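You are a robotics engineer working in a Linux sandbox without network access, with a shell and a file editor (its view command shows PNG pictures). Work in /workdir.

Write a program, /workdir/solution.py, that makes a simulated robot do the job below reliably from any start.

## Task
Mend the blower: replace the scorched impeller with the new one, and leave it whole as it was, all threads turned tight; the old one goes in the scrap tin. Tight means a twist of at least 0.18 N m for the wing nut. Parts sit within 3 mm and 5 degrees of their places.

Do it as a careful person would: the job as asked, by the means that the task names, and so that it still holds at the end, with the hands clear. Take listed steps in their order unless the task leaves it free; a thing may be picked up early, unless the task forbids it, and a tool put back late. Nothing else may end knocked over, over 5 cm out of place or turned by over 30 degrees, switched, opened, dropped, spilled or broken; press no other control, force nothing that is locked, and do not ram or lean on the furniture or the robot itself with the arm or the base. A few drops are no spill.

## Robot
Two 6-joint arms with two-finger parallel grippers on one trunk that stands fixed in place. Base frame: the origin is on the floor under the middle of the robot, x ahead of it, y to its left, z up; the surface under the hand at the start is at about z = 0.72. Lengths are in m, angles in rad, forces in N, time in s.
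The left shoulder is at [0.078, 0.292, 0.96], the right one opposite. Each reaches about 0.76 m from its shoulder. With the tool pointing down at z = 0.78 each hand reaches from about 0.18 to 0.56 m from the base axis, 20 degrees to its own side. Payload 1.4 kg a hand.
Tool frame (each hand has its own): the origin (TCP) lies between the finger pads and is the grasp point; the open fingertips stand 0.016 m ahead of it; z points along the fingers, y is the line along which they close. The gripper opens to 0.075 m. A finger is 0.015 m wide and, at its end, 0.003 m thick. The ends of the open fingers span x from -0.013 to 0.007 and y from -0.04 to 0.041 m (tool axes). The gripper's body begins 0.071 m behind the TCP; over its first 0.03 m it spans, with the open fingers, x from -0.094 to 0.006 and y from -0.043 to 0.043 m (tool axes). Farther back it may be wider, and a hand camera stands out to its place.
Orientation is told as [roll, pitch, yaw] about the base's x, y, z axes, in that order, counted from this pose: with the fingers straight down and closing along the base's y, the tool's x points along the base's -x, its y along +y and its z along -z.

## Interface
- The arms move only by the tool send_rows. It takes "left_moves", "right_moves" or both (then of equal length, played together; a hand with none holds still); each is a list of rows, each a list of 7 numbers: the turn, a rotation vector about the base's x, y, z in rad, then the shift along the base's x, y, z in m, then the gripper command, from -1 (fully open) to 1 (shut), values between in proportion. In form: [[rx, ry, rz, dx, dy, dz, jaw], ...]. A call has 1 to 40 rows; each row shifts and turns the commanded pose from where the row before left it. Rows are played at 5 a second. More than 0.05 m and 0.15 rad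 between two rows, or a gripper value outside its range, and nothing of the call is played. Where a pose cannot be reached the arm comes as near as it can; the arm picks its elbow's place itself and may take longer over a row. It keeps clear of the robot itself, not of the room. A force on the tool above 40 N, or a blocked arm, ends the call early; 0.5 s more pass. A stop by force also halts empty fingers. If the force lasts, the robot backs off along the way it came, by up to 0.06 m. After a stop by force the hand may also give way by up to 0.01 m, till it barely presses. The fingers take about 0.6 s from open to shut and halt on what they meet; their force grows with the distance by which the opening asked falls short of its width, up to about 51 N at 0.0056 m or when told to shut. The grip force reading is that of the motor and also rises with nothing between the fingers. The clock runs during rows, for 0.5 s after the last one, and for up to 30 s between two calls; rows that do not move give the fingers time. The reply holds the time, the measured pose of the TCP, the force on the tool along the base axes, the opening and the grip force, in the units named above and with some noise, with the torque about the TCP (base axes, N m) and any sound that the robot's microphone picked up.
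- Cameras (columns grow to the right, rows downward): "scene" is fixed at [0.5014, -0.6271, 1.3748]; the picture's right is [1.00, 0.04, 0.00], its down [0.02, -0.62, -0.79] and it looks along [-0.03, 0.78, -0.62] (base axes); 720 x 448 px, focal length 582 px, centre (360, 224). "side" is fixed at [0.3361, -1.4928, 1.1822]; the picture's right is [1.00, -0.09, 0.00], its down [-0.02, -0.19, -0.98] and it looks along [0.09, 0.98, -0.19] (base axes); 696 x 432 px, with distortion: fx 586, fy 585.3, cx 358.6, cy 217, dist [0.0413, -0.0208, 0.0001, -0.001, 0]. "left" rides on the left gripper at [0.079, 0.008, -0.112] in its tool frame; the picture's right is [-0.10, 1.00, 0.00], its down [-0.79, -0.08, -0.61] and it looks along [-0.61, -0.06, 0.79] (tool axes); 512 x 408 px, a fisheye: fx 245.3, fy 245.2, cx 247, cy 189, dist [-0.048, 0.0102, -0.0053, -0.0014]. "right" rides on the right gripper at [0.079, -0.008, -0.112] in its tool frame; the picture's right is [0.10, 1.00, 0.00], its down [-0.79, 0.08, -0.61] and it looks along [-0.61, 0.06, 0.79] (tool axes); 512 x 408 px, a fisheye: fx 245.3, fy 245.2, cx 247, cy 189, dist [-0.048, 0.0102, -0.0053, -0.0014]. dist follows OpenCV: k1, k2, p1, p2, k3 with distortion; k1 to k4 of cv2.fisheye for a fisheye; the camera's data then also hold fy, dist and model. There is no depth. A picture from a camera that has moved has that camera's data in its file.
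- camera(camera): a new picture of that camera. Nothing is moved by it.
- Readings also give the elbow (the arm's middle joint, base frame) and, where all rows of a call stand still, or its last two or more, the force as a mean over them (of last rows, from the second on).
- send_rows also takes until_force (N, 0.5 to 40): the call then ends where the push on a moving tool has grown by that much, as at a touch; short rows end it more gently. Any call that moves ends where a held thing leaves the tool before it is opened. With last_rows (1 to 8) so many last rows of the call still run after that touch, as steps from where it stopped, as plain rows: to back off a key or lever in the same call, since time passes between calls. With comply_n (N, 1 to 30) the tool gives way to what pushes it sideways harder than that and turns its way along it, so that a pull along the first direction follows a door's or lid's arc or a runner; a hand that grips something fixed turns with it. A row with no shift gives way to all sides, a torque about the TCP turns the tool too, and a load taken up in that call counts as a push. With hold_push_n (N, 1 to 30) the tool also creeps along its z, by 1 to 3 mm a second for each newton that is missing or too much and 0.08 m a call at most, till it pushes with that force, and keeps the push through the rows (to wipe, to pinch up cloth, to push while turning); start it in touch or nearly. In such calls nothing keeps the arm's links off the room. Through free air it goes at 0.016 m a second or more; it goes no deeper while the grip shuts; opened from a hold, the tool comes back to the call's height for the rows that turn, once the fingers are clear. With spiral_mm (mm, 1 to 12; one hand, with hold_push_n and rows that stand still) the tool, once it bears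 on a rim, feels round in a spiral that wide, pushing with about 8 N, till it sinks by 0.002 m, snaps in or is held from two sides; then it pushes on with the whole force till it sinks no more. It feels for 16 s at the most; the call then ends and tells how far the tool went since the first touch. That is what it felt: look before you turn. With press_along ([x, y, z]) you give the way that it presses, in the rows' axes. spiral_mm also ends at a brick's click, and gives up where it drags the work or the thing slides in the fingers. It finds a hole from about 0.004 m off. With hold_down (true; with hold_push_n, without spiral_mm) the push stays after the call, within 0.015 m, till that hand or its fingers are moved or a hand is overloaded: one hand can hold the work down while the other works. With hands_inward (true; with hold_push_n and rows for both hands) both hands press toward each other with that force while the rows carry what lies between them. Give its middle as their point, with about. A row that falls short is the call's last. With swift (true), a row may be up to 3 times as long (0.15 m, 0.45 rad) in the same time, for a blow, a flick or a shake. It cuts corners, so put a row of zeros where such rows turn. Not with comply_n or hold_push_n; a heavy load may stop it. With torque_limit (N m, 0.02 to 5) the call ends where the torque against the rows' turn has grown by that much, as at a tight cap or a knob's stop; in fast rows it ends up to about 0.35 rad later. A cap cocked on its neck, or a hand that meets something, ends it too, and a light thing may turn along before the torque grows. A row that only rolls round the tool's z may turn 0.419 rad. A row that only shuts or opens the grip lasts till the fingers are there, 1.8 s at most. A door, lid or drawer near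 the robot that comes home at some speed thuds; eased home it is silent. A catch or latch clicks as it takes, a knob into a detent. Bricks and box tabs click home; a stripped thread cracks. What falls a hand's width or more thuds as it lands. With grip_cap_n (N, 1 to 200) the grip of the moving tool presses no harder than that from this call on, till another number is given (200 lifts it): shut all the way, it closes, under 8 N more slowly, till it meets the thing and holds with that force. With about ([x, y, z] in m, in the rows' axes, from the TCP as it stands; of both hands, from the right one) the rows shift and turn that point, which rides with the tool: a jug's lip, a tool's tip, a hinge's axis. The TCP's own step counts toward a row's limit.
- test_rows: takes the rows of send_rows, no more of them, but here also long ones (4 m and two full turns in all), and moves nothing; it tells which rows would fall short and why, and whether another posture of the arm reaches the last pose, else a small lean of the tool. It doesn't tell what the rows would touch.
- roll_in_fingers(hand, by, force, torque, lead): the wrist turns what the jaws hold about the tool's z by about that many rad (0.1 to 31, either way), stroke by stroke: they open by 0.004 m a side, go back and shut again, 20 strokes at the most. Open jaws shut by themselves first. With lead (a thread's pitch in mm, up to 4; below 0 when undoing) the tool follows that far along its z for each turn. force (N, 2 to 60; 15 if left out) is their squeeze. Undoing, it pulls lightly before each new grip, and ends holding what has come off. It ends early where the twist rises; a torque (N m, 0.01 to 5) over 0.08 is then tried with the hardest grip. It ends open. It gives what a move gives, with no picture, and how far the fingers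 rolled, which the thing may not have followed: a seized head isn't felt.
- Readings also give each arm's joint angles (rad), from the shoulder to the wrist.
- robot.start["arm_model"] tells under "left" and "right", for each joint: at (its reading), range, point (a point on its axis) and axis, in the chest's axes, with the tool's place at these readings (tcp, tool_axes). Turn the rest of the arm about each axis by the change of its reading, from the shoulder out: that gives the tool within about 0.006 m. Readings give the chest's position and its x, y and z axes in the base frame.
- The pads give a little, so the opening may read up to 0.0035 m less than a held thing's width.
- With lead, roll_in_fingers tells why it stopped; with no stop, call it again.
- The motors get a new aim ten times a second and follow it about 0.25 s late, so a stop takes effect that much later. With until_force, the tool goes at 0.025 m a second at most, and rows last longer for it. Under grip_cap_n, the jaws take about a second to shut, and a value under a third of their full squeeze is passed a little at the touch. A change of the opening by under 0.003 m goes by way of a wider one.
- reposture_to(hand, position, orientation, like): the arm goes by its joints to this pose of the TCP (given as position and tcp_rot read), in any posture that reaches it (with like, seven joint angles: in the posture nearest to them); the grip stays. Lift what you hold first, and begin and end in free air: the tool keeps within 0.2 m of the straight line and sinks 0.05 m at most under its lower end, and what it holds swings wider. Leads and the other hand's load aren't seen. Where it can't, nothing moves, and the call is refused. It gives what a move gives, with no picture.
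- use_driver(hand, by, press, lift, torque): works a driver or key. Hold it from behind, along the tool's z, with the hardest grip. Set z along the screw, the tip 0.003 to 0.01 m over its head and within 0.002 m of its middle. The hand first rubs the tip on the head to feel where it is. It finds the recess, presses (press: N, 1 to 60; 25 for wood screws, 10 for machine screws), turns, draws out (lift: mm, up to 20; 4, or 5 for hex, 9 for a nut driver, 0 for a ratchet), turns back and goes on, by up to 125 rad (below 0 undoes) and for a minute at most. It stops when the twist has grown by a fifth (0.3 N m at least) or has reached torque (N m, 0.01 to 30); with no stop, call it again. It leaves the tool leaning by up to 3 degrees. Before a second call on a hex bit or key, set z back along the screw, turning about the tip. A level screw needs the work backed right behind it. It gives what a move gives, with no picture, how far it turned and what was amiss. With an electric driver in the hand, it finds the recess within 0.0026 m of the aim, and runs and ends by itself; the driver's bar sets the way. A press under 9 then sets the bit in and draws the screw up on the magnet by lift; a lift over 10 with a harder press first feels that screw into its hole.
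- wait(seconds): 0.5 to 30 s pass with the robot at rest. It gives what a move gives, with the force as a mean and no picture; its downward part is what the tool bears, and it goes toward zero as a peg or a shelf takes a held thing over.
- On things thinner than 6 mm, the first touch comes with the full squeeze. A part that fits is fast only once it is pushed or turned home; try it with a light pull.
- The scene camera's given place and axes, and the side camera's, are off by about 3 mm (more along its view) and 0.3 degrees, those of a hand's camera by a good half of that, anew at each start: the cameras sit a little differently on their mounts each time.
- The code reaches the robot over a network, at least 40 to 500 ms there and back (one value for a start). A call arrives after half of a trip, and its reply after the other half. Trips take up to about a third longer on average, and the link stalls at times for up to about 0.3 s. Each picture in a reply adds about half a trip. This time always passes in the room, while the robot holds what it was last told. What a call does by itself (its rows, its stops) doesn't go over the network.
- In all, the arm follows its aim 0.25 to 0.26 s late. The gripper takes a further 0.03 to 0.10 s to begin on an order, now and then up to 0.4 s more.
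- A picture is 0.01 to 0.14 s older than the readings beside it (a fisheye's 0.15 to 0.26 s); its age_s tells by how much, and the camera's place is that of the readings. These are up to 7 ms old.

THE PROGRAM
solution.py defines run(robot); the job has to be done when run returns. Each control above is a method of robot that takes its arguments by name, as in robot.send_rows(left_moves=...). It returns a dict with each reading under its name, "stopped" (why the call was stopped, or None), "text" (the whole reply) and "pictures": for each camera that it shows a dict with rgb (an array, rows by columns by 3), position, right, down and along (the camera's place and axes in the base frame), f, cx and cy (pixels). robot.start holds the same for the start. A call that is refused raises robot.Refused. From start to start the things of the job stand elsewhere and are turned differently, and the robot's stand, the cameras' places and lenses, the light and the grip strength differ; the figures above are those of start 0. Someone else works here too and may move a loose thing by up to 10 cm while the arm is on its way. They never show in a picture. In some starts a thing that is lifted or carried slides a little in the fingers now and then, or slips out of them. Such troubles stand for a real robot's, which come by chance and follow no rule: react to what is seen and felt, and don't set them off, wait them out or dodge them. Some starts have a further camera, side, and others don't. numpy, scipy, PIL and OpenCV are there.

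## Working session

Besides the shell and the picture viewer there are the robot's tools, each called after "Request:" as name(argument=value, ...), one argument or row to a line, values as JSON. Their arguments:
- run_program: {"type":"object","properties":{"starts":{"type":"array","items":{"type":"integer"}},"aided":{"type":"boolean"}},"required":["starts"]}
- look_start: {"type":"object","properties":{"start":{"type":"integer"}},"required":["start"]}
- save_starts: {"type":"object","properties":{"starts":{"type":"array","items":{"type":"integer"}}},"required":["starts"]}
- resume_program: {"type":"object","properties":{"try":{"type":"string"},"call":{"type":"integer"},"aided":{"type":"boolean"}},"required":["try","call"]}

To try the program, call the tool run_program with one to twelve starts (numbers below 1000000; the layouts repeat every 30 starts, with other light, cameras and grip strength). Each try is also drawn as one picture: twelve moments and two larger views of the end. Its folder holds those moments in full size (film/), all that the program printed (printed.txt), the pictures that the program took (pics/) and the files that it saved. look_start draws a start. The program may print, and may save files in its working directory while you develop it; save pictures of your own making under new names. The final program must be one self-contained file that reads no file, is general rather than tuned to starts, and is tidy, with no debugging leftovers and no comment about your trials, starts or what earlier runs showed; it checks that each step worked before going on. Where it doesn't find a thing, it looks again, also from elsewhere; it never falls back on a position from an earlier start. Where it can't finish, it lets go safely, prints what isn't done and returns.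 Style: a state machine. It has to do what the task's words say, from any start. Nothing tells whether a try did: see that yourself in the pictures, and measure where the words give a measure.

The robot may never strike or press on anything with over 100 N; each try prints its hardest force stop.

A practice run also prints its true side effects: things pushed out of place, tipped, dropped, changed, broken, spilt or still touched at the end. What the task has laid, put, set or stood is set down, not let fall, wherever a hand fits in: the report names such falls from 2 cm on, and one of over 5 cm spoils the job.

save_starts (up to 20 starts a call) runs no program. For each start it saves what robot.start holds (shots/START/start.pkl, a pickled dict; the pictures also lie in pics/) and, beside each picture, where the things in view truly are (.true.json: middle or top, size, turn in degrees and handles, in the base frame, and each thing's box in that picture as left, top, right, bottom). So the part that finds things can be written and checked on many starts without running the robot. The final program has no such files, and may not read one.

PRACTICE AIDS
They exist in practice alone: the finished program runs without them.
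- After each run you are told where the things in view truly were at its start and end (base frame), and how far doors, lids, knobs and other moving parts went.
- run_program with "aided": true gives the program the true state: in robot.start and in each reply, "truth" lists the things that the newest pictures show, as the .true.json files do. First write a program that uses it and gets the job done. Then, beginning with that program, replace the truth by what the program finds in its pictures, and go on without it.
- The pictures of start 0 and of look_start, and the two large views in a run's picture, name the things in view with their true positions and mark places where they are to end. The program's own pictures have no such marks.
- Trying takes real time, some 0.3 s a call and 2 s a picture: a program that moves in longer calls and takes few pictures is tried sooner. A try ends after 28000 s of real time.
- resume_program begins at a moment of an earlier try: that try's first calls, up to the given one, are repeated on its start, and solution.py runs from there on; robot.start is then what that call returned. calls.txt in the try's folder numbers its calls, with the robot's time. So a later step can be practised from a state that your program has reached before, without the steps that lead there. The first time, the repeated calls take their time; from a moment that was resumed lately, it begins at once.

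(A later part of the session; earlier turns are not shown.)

View /tmp/m0.png

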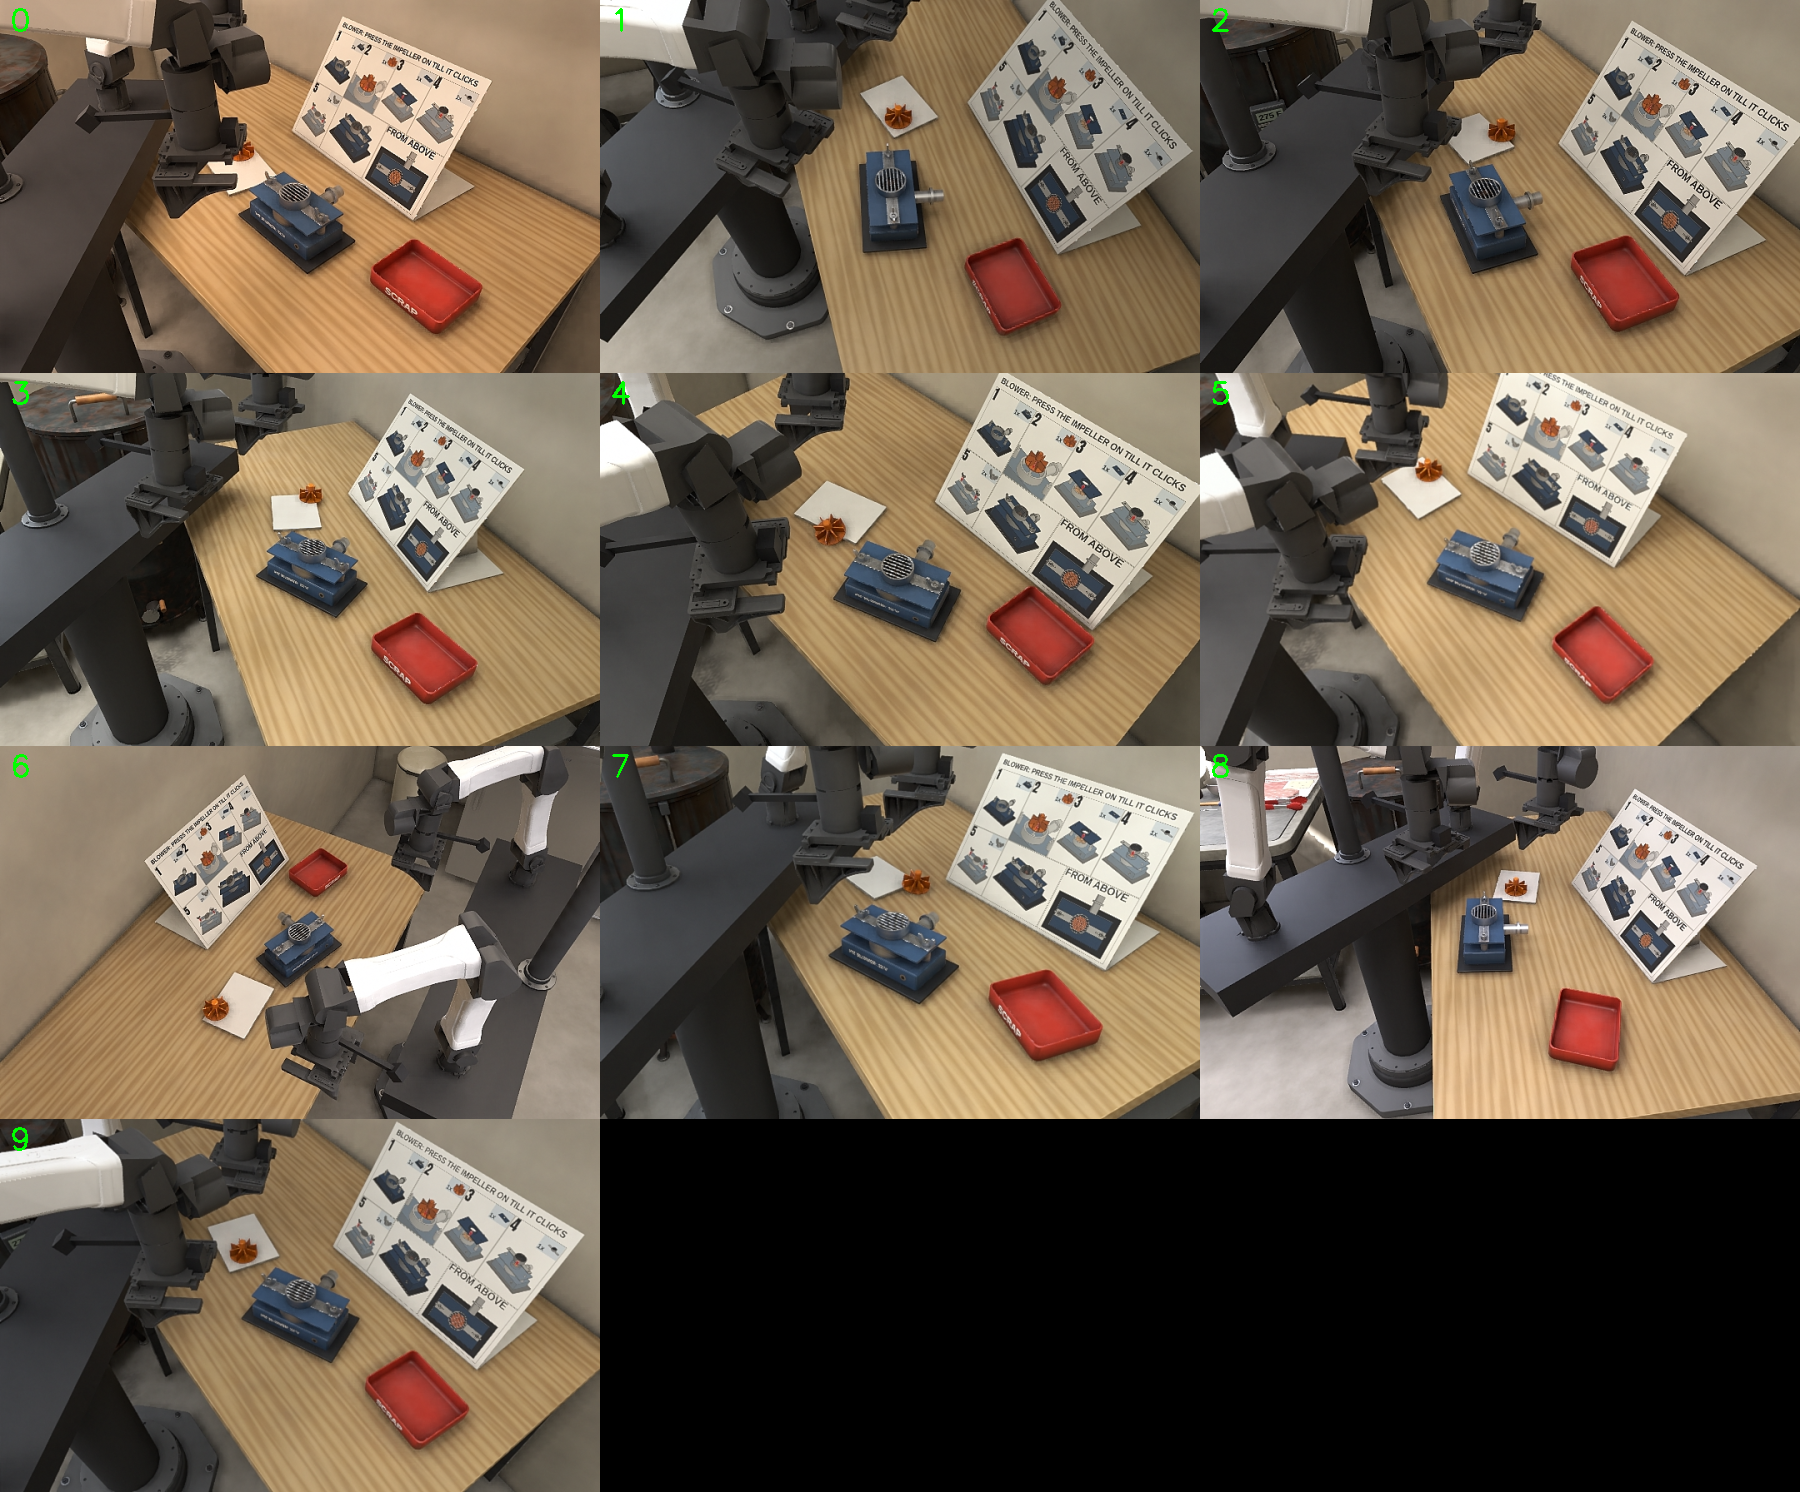

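View /tmp/m1.png

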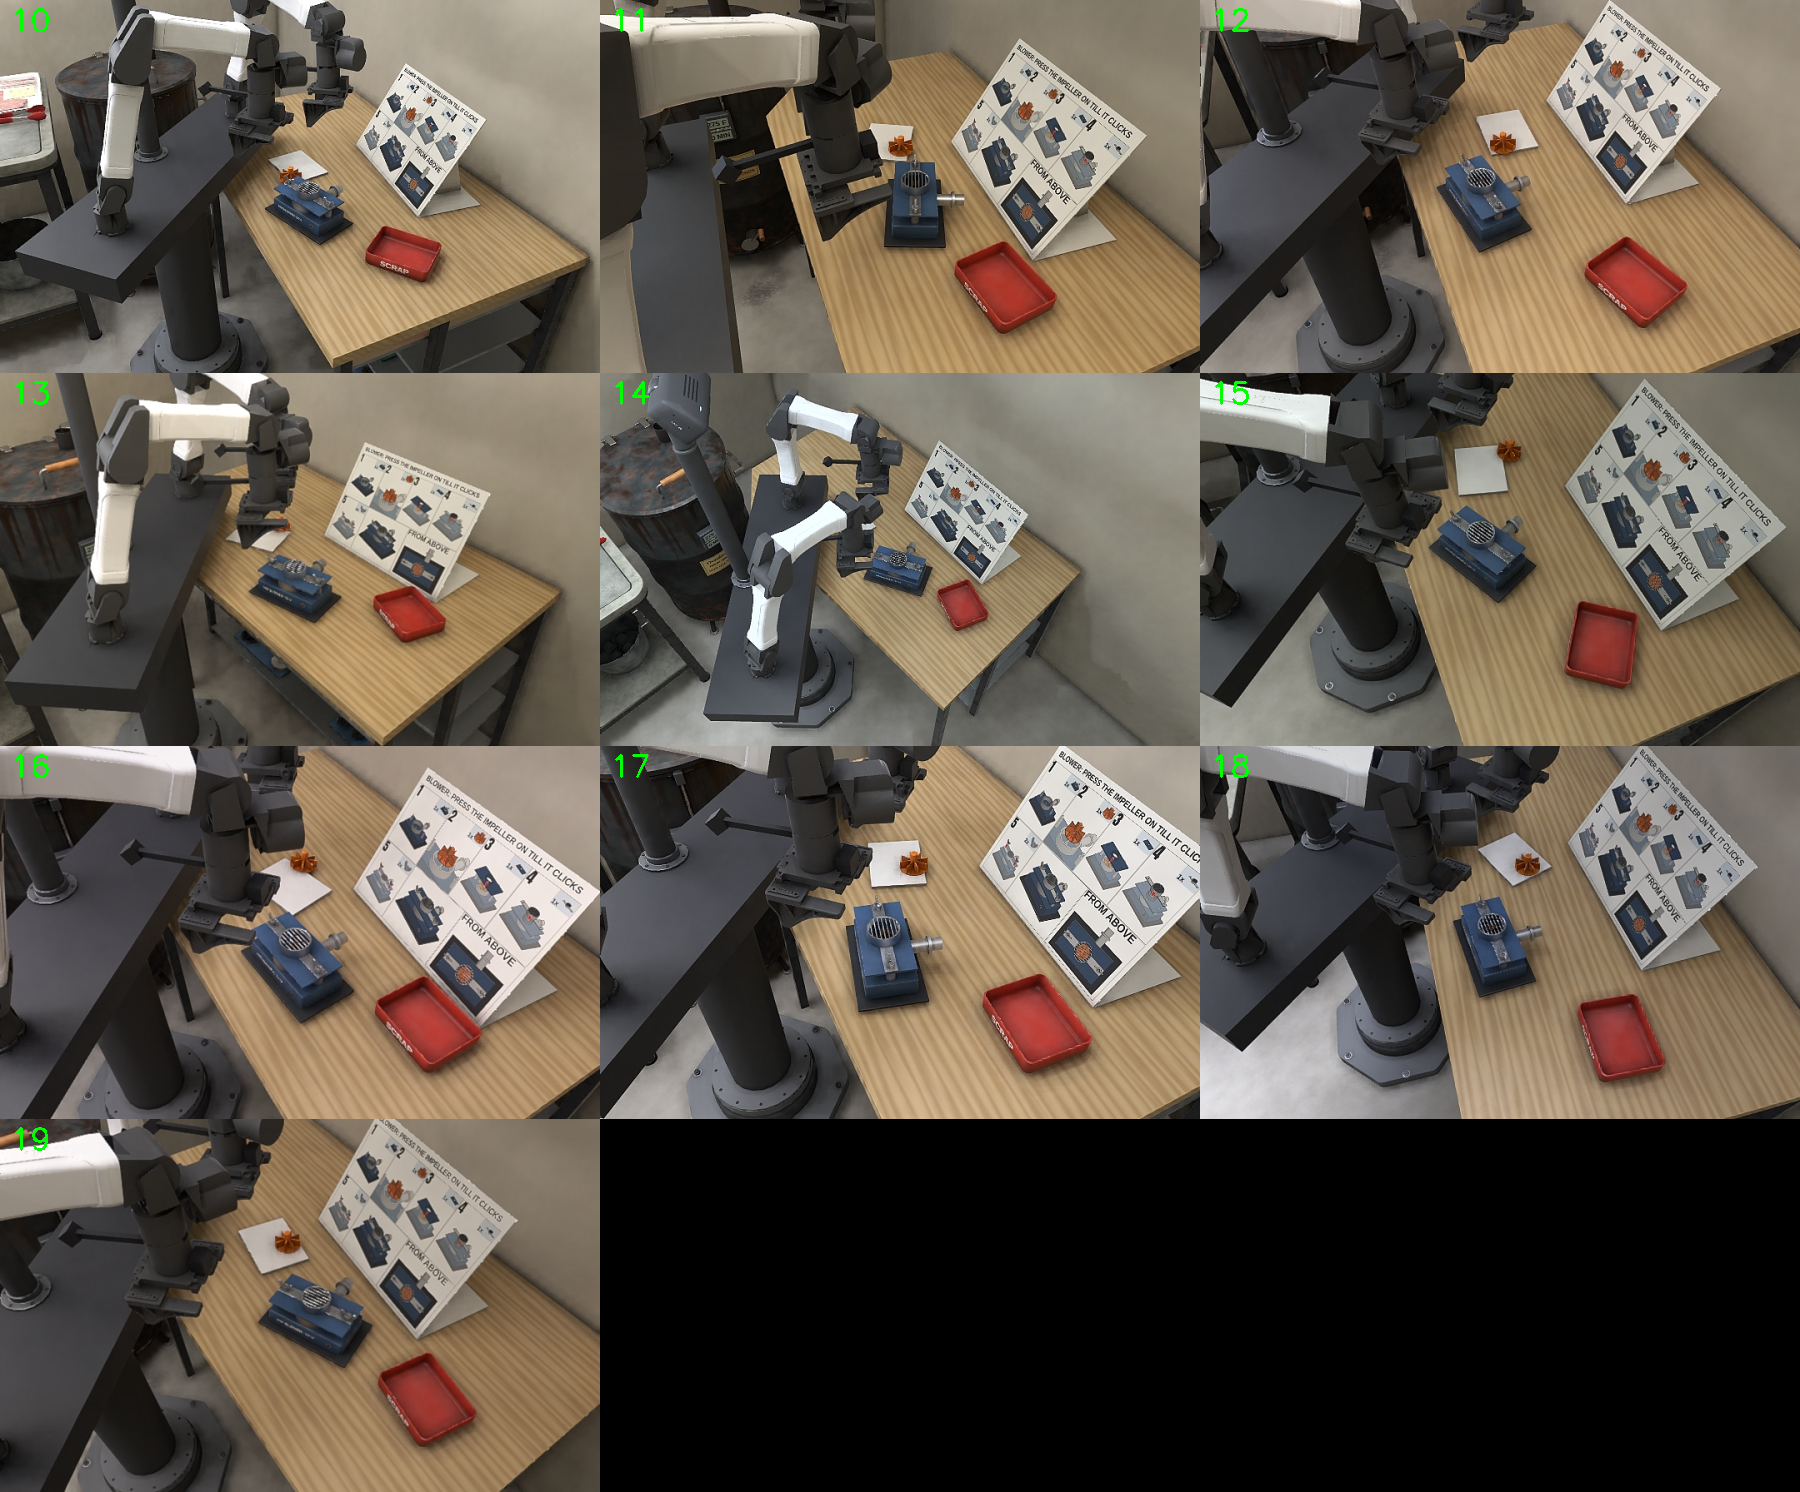

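View /tmp/m2.png

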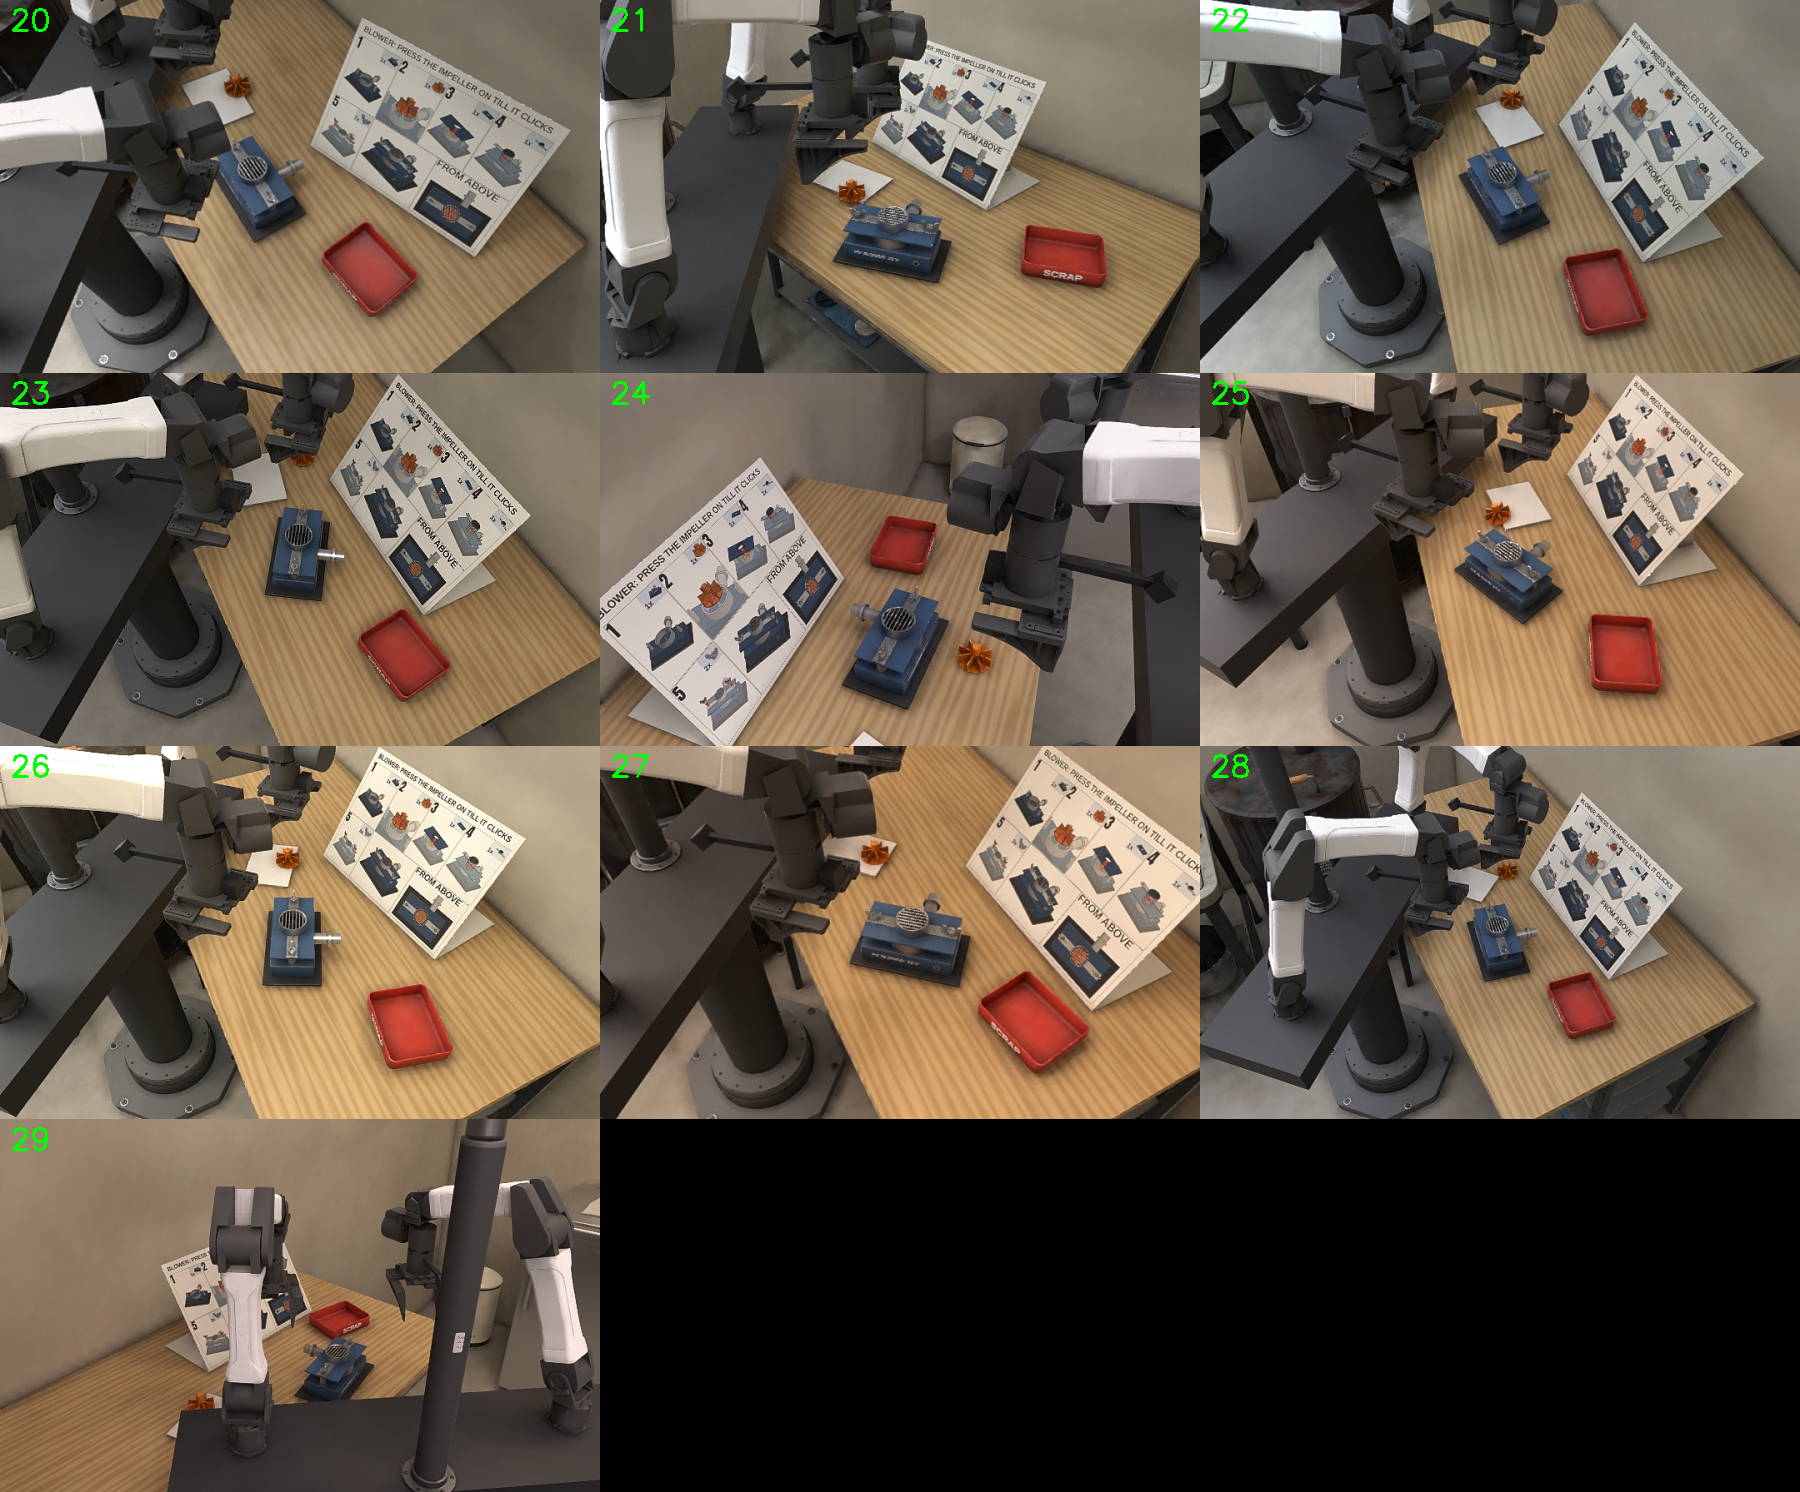

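```bash
mkdir -p /workdir/dev; cd /workdir; cat > dev/common.py <<'E'
import pickle,json,glob,numpy as np
def load(i):
    s=pickle.load(open(f'/workdir/shots/{i}/start.pkl','rb'))
    th={}
    for f in sorted(glob.glob(f'/workdir/shots/{i}/pics/*.true.json')):
        for t in json.load(open(f))['things']:
            th.setdefault(t['name'],t)
    return s,th
E
python3 -c "
import sys; sys.path.insert(0,'dev')
from common import *
L=np.array([.06,.3]);R=np.array([.06,-.3])
for i in range(30):
    s,th=load(i)
    c=np.array(th['blue fan cover']['centre'][:2]);a=np.radians(th['blue fan cover']['yaw']);u=np.array([np.cos(a),np.sin(a)])
    tin=np.array(th['scrap tin'].get('top',th['scrap tin'].get('centre'))[:2]); imp=np.array(th['impeller']['centre'][:2])
    d=lambda p:'%.3f/%.3f'%(np.linalg.norm(p-L),np.linalg.norm(p-R))
    print(i,'n1',d(c-.072*u),'c',d(c),'n2',d(c+.072*u),'imp',d(imp),'tin',d(tin), s['left_position'],s['right_position'], s['arm_model']['left']['point'][0])
"
```

```text
0 n1 0.397/0.552 c 0.465/0.548 n2 0.534/0.553 imp 0.264/0.672 tin 0.733/0.669 [0.279, 0.1826, 1.0232] [0.3144, -0.1122, 0.9562] [0.06, 0.3, -0.0409]
1 n1 0.378/0.511 c 0.444/0.492 n2 0.512/0.483 imp 0.270/0.608 tin 0.712/0.695 [0.2816, 0.1804, 1.0106] [0.3053, -0.1358, 1.015] [0.06, 0.3, -0.0409]
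2 n1 0.295/0.519 c 0.364/0.497 n2 0.433/0.485 imp 0.251/0.719 tin 0.625/0.654 [0.3031, 0.2507, 0.978] [0.2678, -0.0524, 0.9566] [0.06, 0.3, -0.0409]
3 n1 0.366/0.600 c 0.437/0.630 n2 0.509/0.666 imp 0.343/0.835 tin 0.726/0.763 [0.3193, 0.2301, 0.9953] [0.2712, -0.0145, 0.9571] [0.06, 0.3, -0.0409]
4 n1 0.366/0.603 c 0.437/0.621 n2 0.509/0.647 imp 0.269/0.667 tin 0.701/0.765 [0.2956, 0.3, 0.9962] [0.2683, -0.0484, 0.9985] [0.06, 0.3, -0.0409]
5 n1 0.378/0.631 c 0.450/0.655 n2 0.522/0.686 imp 0.316/0.819 tin 0.716/0.750 [0.2882, 0.2689, 0.9557] [0.2706, -0.0396, 0.9854] [0.06, 0.3, -0.0409]
6 n1 0.500/0.691 c 0.496/0.626 n2 0.503/0.564 imp 0.567/0.884 tin 0.722/0.568 [0.2349, 0.4916, 0.9896] [0.2642, -0.0688, 0.9837] [0.06, 0.3, -0.0409]
7 n1 0.343/0.456 c 0.412/0.477 n2 0.482/0.507 imp 0.304/0.692 tin 0.679/0.656 [0.357, 0.1673, 0.9567] [0.3205, -0.0841, 0.9557] [0.06, 0.3, -0.0409]
8 n1 0.300/0.476 c 0.370/0.453 n2 0.441/0.441 imp 0.211/0.621 tin 0.685/0.653 [0.3713, 0.1939, 0.9568] [0.2669, -0.0574, 0.9561] [0.06, 0.3, -0.0409]
9 n1 0.367/0.591 c 0.439/0.612 n2 0.511/0.641 imp 0.259/0.668 tin 0.711/0.708 [0.3081, 0.2479, 0.9568] [0.2734, -0.0149, 0.9562] [0.06, 0.3, -0.0409]
10 n1 0.336/0.460 c 0.406/0.474 n2 0.477/0.498 imp 0.232/0.549 tin 0.670/0.644 [0.3492, 0.1805, 0.9565] [0.2665, -0.06, 0.9787] [0.06, 0.3, -0.0409]
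11 n1 0.525/0.690 c 0.520/0.625 n2 0.524/0.562 imp 0.536/0.820 tin 0.706/0.568 [0.3496, 0.1868, 0.9568] [0.3208, -0.086, 0.9588] [0.06, 0.3, -0.0409]
12 n1 0.303/0.507 c 0.374/0.505 n2 0.446/0.513 imp 0.271/0.660 tin 0.707/0.737 [0.2965, 0.2577, 1.011] [0.2681, -0.0359, 0.9568] [0.06, 0.3, -0.0409]
13 n1 0.371/0.453 c 0.442/0.467 n2 0.513/0.492 imp 0.271/0.702 tin 0.714/0.673 [0.3107, 0.118, 0.9569] [0.3146, -0.1042, 0.9829] [0.06, 0.3, -0.0409]
14 n1 0.345/0.520 c 0.416/0.546 n2 0.487/0.579 imp 0.191/0.713 tin 0.664/0.643 [0.3084, 0.2437, 0.9948] [0.272, -0.034, 0.9901] [0.06, 0.3, -0.0409]
15 n1 0.350/0.460 c 0.418/0.487 n2 0.486/0.522 imp 0.277/0.726 tin 0.725/0.684 [0.3036, 0.1379, 1.021] [0.3042, -0.1305, 0.9564] [0.06, 0.3, -0.0409]
16 n1 0.377/0.477 c 0.449/0.480 n2 0.521/0.493 imp 0.298/0.710 tin 0.697/0.658 [0.2987, 0.1467, 1.0062] [0.3159, -0.1089, 0.9568] [0.06, 0.3, -0.0409]
17 n1 0.378/0.468 c 0.446/0.447 n2 0.515/0.438 imp 0.294/0.655 tin 0.707/0.663 [0.3061, 0.1299, 0.9569] [0.3115, -0.1178, 0.9562] [0.06, 0.3, -0.0409]
18 n1 0.367/0.453 c 0.439/0.454 n2 0.511/0.467 imp 0.275/0.637 tin 0.732/0.692 [0.3024, 0.1409, 0.9956] [0.3079, -0.123, 0.9559] [0.06, 0.3, -0.0409]
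19 n1 0.387/0.570 c 0.459/0.595 n2 0.531/0.627 imp 0.322/0.718 tin 0.726/0.707 [0.288, 0.1695, 0.9963] [0.2662, -0.0617, 0.9824] [0.06, 0.3, -0.0409]
20 n1 0.340/0.547 c 0.408/0.534 n2 0.477/0.531 imp 0.258/0.716 tin 0.697/0.661 [0.2835, 0.1751, 1.0191] [0.3202, -0.0895, 0.9563] [0.06, 0.3, -0.0409]
21 n1 0.368/0.429 c 0.434/0.457 n2 0.502/0.494 imp 0.253/0.570 tin 0.729/0.711 [0.3097, 0.1205, 0.9571] [0.259, -0.0818, 0.9947] [0.06, 0.3, -0.0409]
22 n1 0.308/0.550 c 0.379/0.551 n2 0.450/0.560 imp 0.240/0.752 tin 0.676/0.699 [0.313, 0.2365, 0.9568] [0.2669, -0.0508, 0.9569] [0.06, 0.3, -0.0409]
23 n1 0.368/0.573 c 0.413/0.528 n2 0.465/0.490 imp 0.280/0.738 tin 0.726/0.669 [0.3417, 0.1969, 0.956] [0.2696, -0.0467, 0.9561] [0.06, 0.3, -0.0409]
24 n1 0.508/0.703 c 0.521/0.649 n2 0.544/0.600 imp 0.410/0.532 tin 0.728/0.586 [0.3149, 0.2374, 0.9825] [0.2672, -0.0573, 1.0044] [0.06, 0.3, -0.0409]
25 n1 0.365/0.458 c 0.431/0.489 n2 0.499/0.528 imp 0.240/0.561 tin 0.703/0.687 [0.3575, 0.1652, 0.9565] [0.3098, -0.1199, 0.9839] [0.06, 0.3, -0.0409]
26 n1 0.381/0.566 c 0.433/0.529 n2 0.489/0.500 imp 0.262/0.693 tin 0.730/0.695 [0.3325, 0.212, 0.9555] [0.3206, -0.0893, 0.9567] [0.06, 0.3, -0.0409]
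27 n1 0.410/0.455 c 0.465/0.509 n2 0.524/0.568 imp 0.227/0.612 tin 0.717/0.669 [0.295, 0.158, 1.0021] [0.305, -0.1343, 0.9567] [0.06, 0.3, -0.0409]
28 n1 0.327/0.546 c 0.390/0.520 n2 0.456/0.504 imp 0.287/0.740 tin 0.670/0.649 [0.3427, 0.1945, 0.9556] [0.268, -0.0547, 0.9564] [0.06, 0.3, -0.0409]
29 n1 0.330/0.511 c 0.402/0.514 n2 0.474/0.527 imp 0.287/0.764 tin 0.669/0.699 [0.3152, 0.2395, 0.9562] [0.3236, -0.0851, 0.9567] [0.06, 0.3, -0.0409]
```

```bash
cd /workdir; cat > dev/lib.py <<'E'
import numpy as np, pickle, os
from scipy.spatial.transform import Rotation as Rot
R0=np.diag([-1.,1.,-1.])
def rot_of(rpy): return Rot.from_euler('xyz',rpy).as_matrix()@R0
def Rz(a): return Rot.from_rotvec([0,0,a]).as_matrix()
def rv(v): return Rot.from_rotvec(v).as_matrix()
def logm(R): return Rot.from_matrix(R).as_rotvec()
class Rob:
    def __init__(s,robot):
        s.r=robot; s.last=robot.start; s.log=[]; s.jaw={'left':-1.,'right':-1.}
        for h in s.jaw:
            if robot.start[h+'_grip_force']>8: s.jaw[h]=1.
            else: s.jaw[h]=1-2*robot.start[h+'_width']/0.075
            s.jaw[h]=float(np.clip(s.jaw[h],-1,1))
    def call(s,name,**k):
        r=getattr(s.r,name)(**k)
        s.log.append((name,k,r))
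        if 'left_position' in r: s.last=r
        return r
    def pose(s,h): return np.array(s.last[h+'_position']),rot_of(s.last[h+'_tcp_rot'])
    def rows(s,h,dp,dr=(0,0,0),jaw=None,step=0.03,astep=0.12,n=None,still=0):
        if jaw is not None: s.jaw[h]=jaw
        dp=np.array(dp,float);dr=np.array(dr,float)
        n=n or max(1,int(np.ceil(max(np.linalg.norm(dp)/step,np.linalg.norm(dr)/astep))))
        return [[*map(float,dr/n),*map(float,dp/n),s.jaw[h]]]*n+[[0,0,0,0,0,0,s.jaw[h]]]*still
    def send(s,h,rows,**k): return s.call('send_rows',**{h+'_moves':rows},**k)
    def goto(s,h,p,R,jaw=None,step=0.03,still=0,**k):
        p0,Rc=s.pose(h)
        return s.send(h,s.rows(h,np.array(p)-p0,logm(R@Rc.T),jaw,step,still=still),**k)
    def show(s,h,tag=''):
        r=s.last
        print(tag,'t',r['time_s'],'p',r[h+'_position'],'rot',r[h+'_tcp_rot'],'F',r[h+'_contact_force'],'M',r[h+'_moment'],'w',r[h+'_width'],'g',r[h+'_grip_force'],'q',r[h+'_joint angles'],'stop',r['stopped'])
    def save(s,name='log.pkl'):
        pickle.dump((s.r.start,s.log),open(name,'wb'))
E
cat > solution.py <<'E'
import sys,os; sys.path.insert(0,'/workdir/dev')
from lib import *
def run(robot):
    print(os.getcwd(), [k for k in dir(robot) if not k.startswith('_')])
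    b=Rob(robot); h='left'
    th={t['name']:t for t in robot.start['truth']}
    c=np.array(th['blue fan cover']['centre']); a=np.radians(th['blue fan cover']['yaw'])
    u=np.array([np.cos(a),np.sin(a),0])
    try:
        r=b.goto('right',[0.25,-0.3,0.98],R0); print(r['text']); print(list(r['pictures']))
        for k,(p,yaw,pitch) in enumerate([(c+[0,0,.12],a,0),(c+[0,0,.06],a,0),(c+[0,0,.05],a+1.57,0),(c-.072*u+[0,0,.05],a,0),(c-.072*u+[0,0,.04],a+1.57,0),(c-.072*u+[0,0,.04],a+.8,0),(c-.1*u+[0,0,.03],a,-.5),([.323,.318,.82],a,0),([.323,.318,.79],a+1,0)]):
            R=Rz(yaw)@rv([0,pitch,0])@R0
            r=b.goto(h,p,R,still=2); print(p,yaw); b.show(h,k)
            r=b.goto(h,p,R,still=2); b.show(h,k)
            r=b.call('camera',camera='left')
            if k==0: print(r['text'],list(r)); 
    finally: b.save()
E
```

```text
(no output)
```

Request:
run_program(
  starts=[0],
  aided=true,
)

```text
start 0: the program ran to its end; ended at 46 s after 28 calls; force stops 0; side effects: none; picture: runs/003_start0/film.png
truly, at the start (base frame, m): blower body middle [0.477, 0.083, 0.762], turned -47.0 degrees; blue fan cover middle [0.464, 0.07, 0.799], turned -47.0 degrees; finger guard middle [0.464, 0.07, 0.804], turned -47.0 degrees; impeller middle [0.323, 0.318, 0.747], turned -131.0 degrees; wing nut middle [0.414, 0.122, 0.805], turned -47.0 degrees; wing nut middle [0.513, 0.017, 0.805], turned -47.0 degrees; scorched impeller middle [0.464, 0.07, 0.787], turned -47.0 degrees; scrap tin top [0.69, -0.074, 0.724], turned -48.0 degrees; spares board middle [0.328, 0.263, 0.724], turned -59.0 degrees; take-away box right back ear middle [0.357, -0.015, 0.611], turned to 0.0 degrees (shut 90.0, open 0.0); take-away box right lid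 wing middle [0.446, -0.089, 0.611], turned to 0.0 degrees (shut 90.0, open 0.0); take-away box right side middle [0.276, 0.066, 0.611], turned to 0.0 degrees (shut 90.0, open 0.0); take-away box back wall middle [0.448, 0.075, 0.611], turned to -0.0 degrees (shut 90.0, open 0.0); take-away box front wall middle [0.285, 0.239, 0.611], turned to -0.0 degrees (shut 90.0, open 0.0); take-away box lid middle [0.526, -0.003, 0.611], turned to 0.0 degrees (shut 90.0, open 0.0); take-away box right front ear middle [0.195, 0.148, 0.611], turned to -0.0 degrees (shut 90.0, open 0.0)
truly, at the end (base frame, m): blower body middle [0.477, 0.083, 0.762], turned -47.0 degrees; blue fan cover middle [0.464, 0.07, 0.799], turned -47.0 degrees; finger guard middle [0.464, 0.07, 0.804], turned -47.0 degrees; impeller middle [0.323, 0.318, 0.747], turned -131.0 degrees; wing nut middle [0.414, 0.122, 0.805], turned -47.0 degrees; wing nut middle [0.513, 0.017, 0.805], turned -47.0 degrees; scorched impeller middle [0.464, 0.07, 0.787], turned -47.0 degrees; scrap tin top [0.69, -0.074, 0.724], turned -48.0 degrees; spares board middle [0.328, 0.263, 0.724], turned -59.0 degrees; take-away box front wall middle [0.285, 0.239, 0.611], turned to -0.0 degrees (shut 90.0, open 0.0); take-away box inner wall middle [0.243, 0.28, 0.611], turned to -0.0 degrees (shut 90.0, open 0.0); serving board middle [0.163, 0.339, 0.615], turned -45.0 degrees; take-away box middle [0.367, 0.157, 0.611], turned -135.0 degrees; cornbread middle [0.11, 0.286, 0.631], turned -45.0 degrees; take-away box right front ear middle [0.195, 0.148, 0.611], turned to -0.0 degrees (shut 90.0, open 0.0); take-away box right side middle [0.276, 0.066, 0.611], turned to 0.0 degrees (shut 90.0, open 0.0)
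truly, parts that move: take-away box right back ear turns from 90 (shut) to 0 (open) degrees: 0 at the start, 0 to 0 on the way, 0 at the end; take-away box right lid wing turns from 90 (shut) to 0 (open) degrees: 0 at the start, 0 to 0 on the way, 0 at the end; take-away box right side turns from 90 (shut) to 0 (open) degrees: 0 at the start, 0 to 0 on the way, 0 at the end; take-away box back wall turns from 90 (shut) to 0 (open) degrees: -0 at the start, -0 to -0 on the way, -0 at the end; take-away box front wall turns from 90 (shut) to 0 (open) degrees: -0 at the start, -0 to -0 on the way, -0 at the end; take-away box lid turns from 90 (shut) to 0 (open) degrees: 0 at the start, 0 to 0 on the way, 0 at the end; take-away box right front ear turns from 90 (shut) to 0 (open) degrees: -0 at the start, -0 to -0 on the way, -0 at the end; take-away box inner wall turns from 90 (shut) to 0 (open) degrees: -0 at the start, -0 to -0 on the way, -0 at the end
27, 0.0, 1.018, 1.208, 1.569, 1.18] stop None
[0.41489612 0.12265747 0.849     ] -0.8203047484373349
3 t 19.5 p [0.4188, 0.1259, 0.8547] rot [-0.021, 0.01, -0.801] F [4.2, -2.3, -0.2] M [0.04, 0.02, 0.03] w 0.0749 g 0.0 q [0.48, 0.747, 0.0, 1.302, 1.11, 1.553, -0.321] stop None
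3 t 20.9 p [0.4141, 0.1217, 0.8488] rot [-0.009, -0.005, -0.82] F [4.0, -2.0, 0.1] M [0.02, 0.04, 0.01] w 0.0749 g 0.1 q [0.497, 0.724, 0.0, 1.361, 1.054, 1.562, -0.323] stop None
[0.41489612 0.12265747 0.839     ] 0.7496952515626651
4 t 25.3 p [0.4147, 0.121, 0.8387] rot [0.023, -0.003, 0.724] F [1.8, -1.1, -0.2] M [-0.04, 0.01, -0.04] w 0.0749 g 0.0 q [0.375, 0.667, 0.0, 1.501, 0.99, 1.585, 1.1] stop None
4 t 26.7 p [0.4158, 0.1231, 0.8391] rot [0.005, -0.007, 0.758] F [2.8, -1.7, -0.9] M [0.07, 0.0, -0.02] w 0.0749 g 0.0 q [0.365, 0.648, 0.0, 1.531, 0.963, 1.58, 1.122] stop None
[0.41489612 0.12265747 0.839     ] -0.020304748437334874
5 t 29.9 p [0.4166, 0.1237, 0.8456] rot [-0.017, -0.012, -0.009] F [-3.5, 0.8, -0.5] M [0.0, -0.01, -0.01] w 0.0749 g 0.0 q [0.412, 0.71, 0.0, 1.396, 1.018, 1.56, 0.403] stop None
5 t 31.3 p [0.4146, 0.1226, 0.8403] rot [-0.007, 0.0, -0.018] F [-2.8, 0.5, 0.1] M [-0.03, -0.01, 0.01] w 0.0749 g 0.2 q [0.417, 0.73, 0.0, 1.389, 1.021, 1.566, 0.4] stop None
[0.39580016 0.14313537 0.829     ] -0.8203047484373349
6 t 34.5 p [0.3941, 0.1429, 0.8229] rot [0.009, -0.477, -0.822] F [1.1, -1.2, -0.5] M [0.03, -0.04, 0.02] w 0.0749 g 0.1 q [0.401, 0.316, 0.0, 2.147, 0.234, 1.391, -0.377] stop None
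6 t 36.0 p [0.3963, 0.1434, 0.8284] rot [0.004, -0.501, -0.824] F [1.3, -1.7, -0.7] M [0.03, 0.01, 0.03] w 0.0749 g 0.1 q [0.391, 0.298, 0.0, 2.154, 0.229, 1.372, -0.386] stop None
[0.323, 0.318, 0.82] -0.8203047484373349
7 t 39.0 p [0.3244, 0.3147, 0.8256] rot [0.0, -0.026, -0.824] F [-0.7, 0.1, 1.8] M [-0.05, -0.02, 0.03] w 0.0749 g 0.1 q [0.049, 0.253, 0.0, 2.187, 0.682, 1.553, -0.775] stop None
7 t 40.4 p [0.3213, 0.3189, 0.8199] rot [-0.002, 0.005, -0.82] F [-1.3, -0.9, 1.3] M [-0.03, 0.02, -0.02] w 0.0749 g 0.1 q [0.047, 0.279, 0.0, 2.187, 0.681, 1.574, -0.773] stop None
[0.323, 0.318, 0.79] 0.17969525156266508
8 t 43.9 p [0.3244, 0.3199, 0.7897] rot [0.0, 0.007, 0.175] F [-1.0, -0.3, 0.2] M [-0.03, -0.05, -0.01] w 0.0749 g 0.0 q [-0.089, 0.412, 0.0, 2.149, 0.586, 1.569, 0.086] stop None
8 t 45.3 p [0.3219, 0.3185, 0.7871] rot [0.0, 0.005, 0.178] F [0.5, -0.1, -0.2] M [0.0, 0.01, -0.01] w 0.0749 g 0.0 q [-0.086, 0.412, 0.0, 2.164, 0.571, 1.569, 0.093] stop None
```

```bash
cd /workdir; ls runs/003_start0 runs/003_start0/*/; head -40 runs/003_start0/printed.txt | cut -c1-260; head -5 runs/003_start0/calls.txt | cut -c1-200
```

```text
runs/003_start0:
calls.txt
film
film.png
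log.pkl
pics
printed.txt
solution.py

runs/003_start0/film/:
00_0s.png
01_6s.png
02_6s.png
03_14s.png
04_20s.png
05_25s.png
06_25s.png
07_31s.png
08_39s.png
09_45s.png
10_45s.png
11_46s.png

runs/003_start0/pics/:
000_left.json
000_left.png
000_right.json
000_right.png
000_scene.json
000_scene.png
000_side.json
000_side.png
005_left.json
005_left.png
008_left.json
008_left.png
012_left.json
012_left.png
016_left.json
016_left.png
020_left.json
020_left.png
024_left.json
024_left.png
027_left.json
027_left.png
031_left.json
031_left.png
035_left.json
035_left.png
/workdir/runs/003_start0 ['Refused', 'start']
time_s: 2.1
left_position: [0.2789, 0.1826, 1.0232]
left_tcp_rot: [-0.003, 0.0, -0.003]
left_contact_force: [0.3, 1.0, 0.2]
left_moment: [-0.01, 0.01, 0.01]
left_width: 0.0749
left_grip_force: 0.1
left_joint angles: [0.419, 0.07, 0.0, 1.581, 1.487, 1.569, 0.415]
left_elbow: [0.0933, 0.2833, 1.2234]
right_position: [0.2514, -0.301, 0.9808]
right_tcp_rot: [-0.007, -0.005, -0.002]
right_contact_force: [2.4, 1.1, -0.7]
right_moment: [-0.06, -0.04, -0.02]
right_width: 0.0749
right_grip_force: 0.1
right_joint angles: [0.0, -0.145, 0.0, 1.955, 1.325, 1.578, 0.002]
right_elbow: [0.0418, -0.3031, 1.2192]
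right joints allow a turn about the tool's z of: [2.269, -2.269]
chest position: [-0.0002, 0.0001, 0.96]
chest axes: [[1.0, 0.0, 0.0], [0.0, 1.0, 0.0], [0.0, 0.0, 1.0]]
[]
[0.464 0.07  0.919] -0.8203047484373349
0 t 4.5 p [0.4391, 0.0868, 0.9354] rot [0.0, -0.017, -0.705] F [-6.4, 3.7, -1.1] M [-0.03, -0.06, 0.01] w 0.0749 g 0.1 q [0.529, 0.904, 0.0, 0.695, 1.525, 1.567, -0.176] stop None
0 t 5.5 p [0.442, 0.0826, 0.9302] rot [0.004, -0.016, -0.735] F [2.1, -0.4, 0.8] M [-0.02, 0.0, -0.01] w 0.0749 g 0.0 q [0.538, 0.935, 0.0, 0.658, 1.532, 1.573, -0.197] stop None
taken ['stopped', 'text', 'taken', 'truth', 'pictures']
[0.464 0.07  0.859] -0.8203047484373349
1 t 7.8 p [0.4654, 0.0712, 0.8601] rot [0.0, -0.002, -0.818] F [-0.6, 0.4, 1.5] M [0.0, -0.02, 0.02] w 0.0749 g 0.1 q [0.539, 1.107, 0.0, 0.614, 1.419, 1.571, -0.279] stop None
1 t 9.2 p [0.4638, 0.0707, 0.8569] rot [-0.002, 0.005, -0.822] F [-3.4, 1.4, -0.1] M [0.01, -0.03, 0.03] w 0.0749 g 0.0 q [0.543, 1.11, 0.0, 0.623, 1.414, 1.571, -0.279] stop None
[0.464 0.07  0.849] 0.7496952515626651
2 t 13.7 p [0.4615, 0.0686, 0.8399] rot [0.012, 0.009, 0.733] F [5.9, -3.3, -0.5] M [0.0, 0.0, -0.07] w 0.0749 g 0.0 q [0.435, 0.937, 0.0, 1.019, 1.199, 1.567, 1.168] stop None
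2 t 15.1 p [0.4627, 0.0701, 0.8454] rot [0.009, 0.005, 0.751] F [0.8, 0.1, -1.3] M [-0.03, -0.03, -0.05] w 0.0749 g 0.1 q [0.431, 0.927, 0.0, 1.018, 1.208, 1.569, 1.18] stop None
[0.41489612 0.12265747 0.849     ] -0.8203047484373349
3 t 19.5 p [0.4188, 0.1259, 0.8547] rot [-0.021, 0.01, -0.801] F [4.2, -2.3, -0.2] M [0.04, 0.02, 0.03] w 0.0749 g 0.0 q [0.48, 0.747, 0.0, 1.302, 1.11, 1.553, -0.321] stop None
3 t 20.9 p [0.4141, 0.1217, 0.8488] rot [-0.009, -0.005, -0.82] F [4.0, -2.0, 0.1] M [0.02, 0.04, 0.01] w 0.0749 g 0.1 q [0.497, 0.724, 0.0, 1.361, 1.054, 1.562, -0.323] stop None
[0.41489612 0.12265747 0.839     ] 0.7496952515626651
4 t 25.3 p [0.4147, 0.121, 0.8387] rot [0.023, -0.003, 0.724] F [1.8, -1.1, -0.2] M [-0.04, 0.01, -0.04] w 0.0749 g 0.0 q [0.375, 0.667, 0.0, 1.501, 0.99, 1.585, 1.1] stop None
4 t 26.7 p [0.4158, 0.1231, 0.8391] rot [0.005, -0.007, 0.758] F [2.8, -1.7, -0.9] M [0.07, 0.0, -0.02] w 0.0749 g 0.0 q [0.365, 0.648, 0.0, 1.531, 0.963, 1.58, 1.122] stop None
[0.41489612 0.12265747 0.839     ] -0.020304748437334874
5 t 29.9 p [0.4166, 0.1237, 0.8456] rot [-0.017, -0.012, -0.009] F [-3.5, 0.8, -0.5] M [0.0, -0.01, -0.01] w 0.0749 g 0.0 q [0.412, 0.71, 0.0, 1.396, 1.018, 1.56, 0.403] stop None
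1 2.1 s send_rows
2 4.5 s send_rows
3 5.5 s send_rows
4 5.9 s camera
5 7.8 s send_rows
```

```bash
cd /workdir; cat > dev/mont.py <<'E'
import sys,cv2,numpy as np,glob
# usage: mont.py out cols scale x0,y0,x1,y1|- files...
out,cols,sc,crop=sys.argv[1],int(sys.argv[2]),float(sys.argv[3]),sys.argv[4]
ims=[]
for f in sys.argv[5:]:
    im=cv2.imread(f)
    if crop!='-':
        x0,y0,x1,y1=map(int,crop.split(',')); im=im[y0:y1,x0:x1]
    im=cv2.resize(im,None,fx=sc,fy=sc,interpolation=cv2.INTER_CUBIC if sc>1 else cv2.INTER_AREA)
    if ims and im.shape!=ims[0].shape: im=cv2.resize(im,ims[0].shape[1::-1])
    cv2.putText(im,f.split('/')[-1][:-4],(5,18),0,.6,(0,255,0),2)
    ims.append(im)
while len(ims)%cols: ims.append(np.zeros_like(ims[0]))
cv2.imwrite(out,np.vstack([np.hstack(ims[i:i+cols]) for i in range(0,len(ims),cols)]))
E
python3 dev/mont.py /tmp/a.png 3 1.8 80,20,420,320 runs/003_start0/pics/0{05,08,12,16,20,24,27,31,35}_left.png
```

```text
(no output)
```

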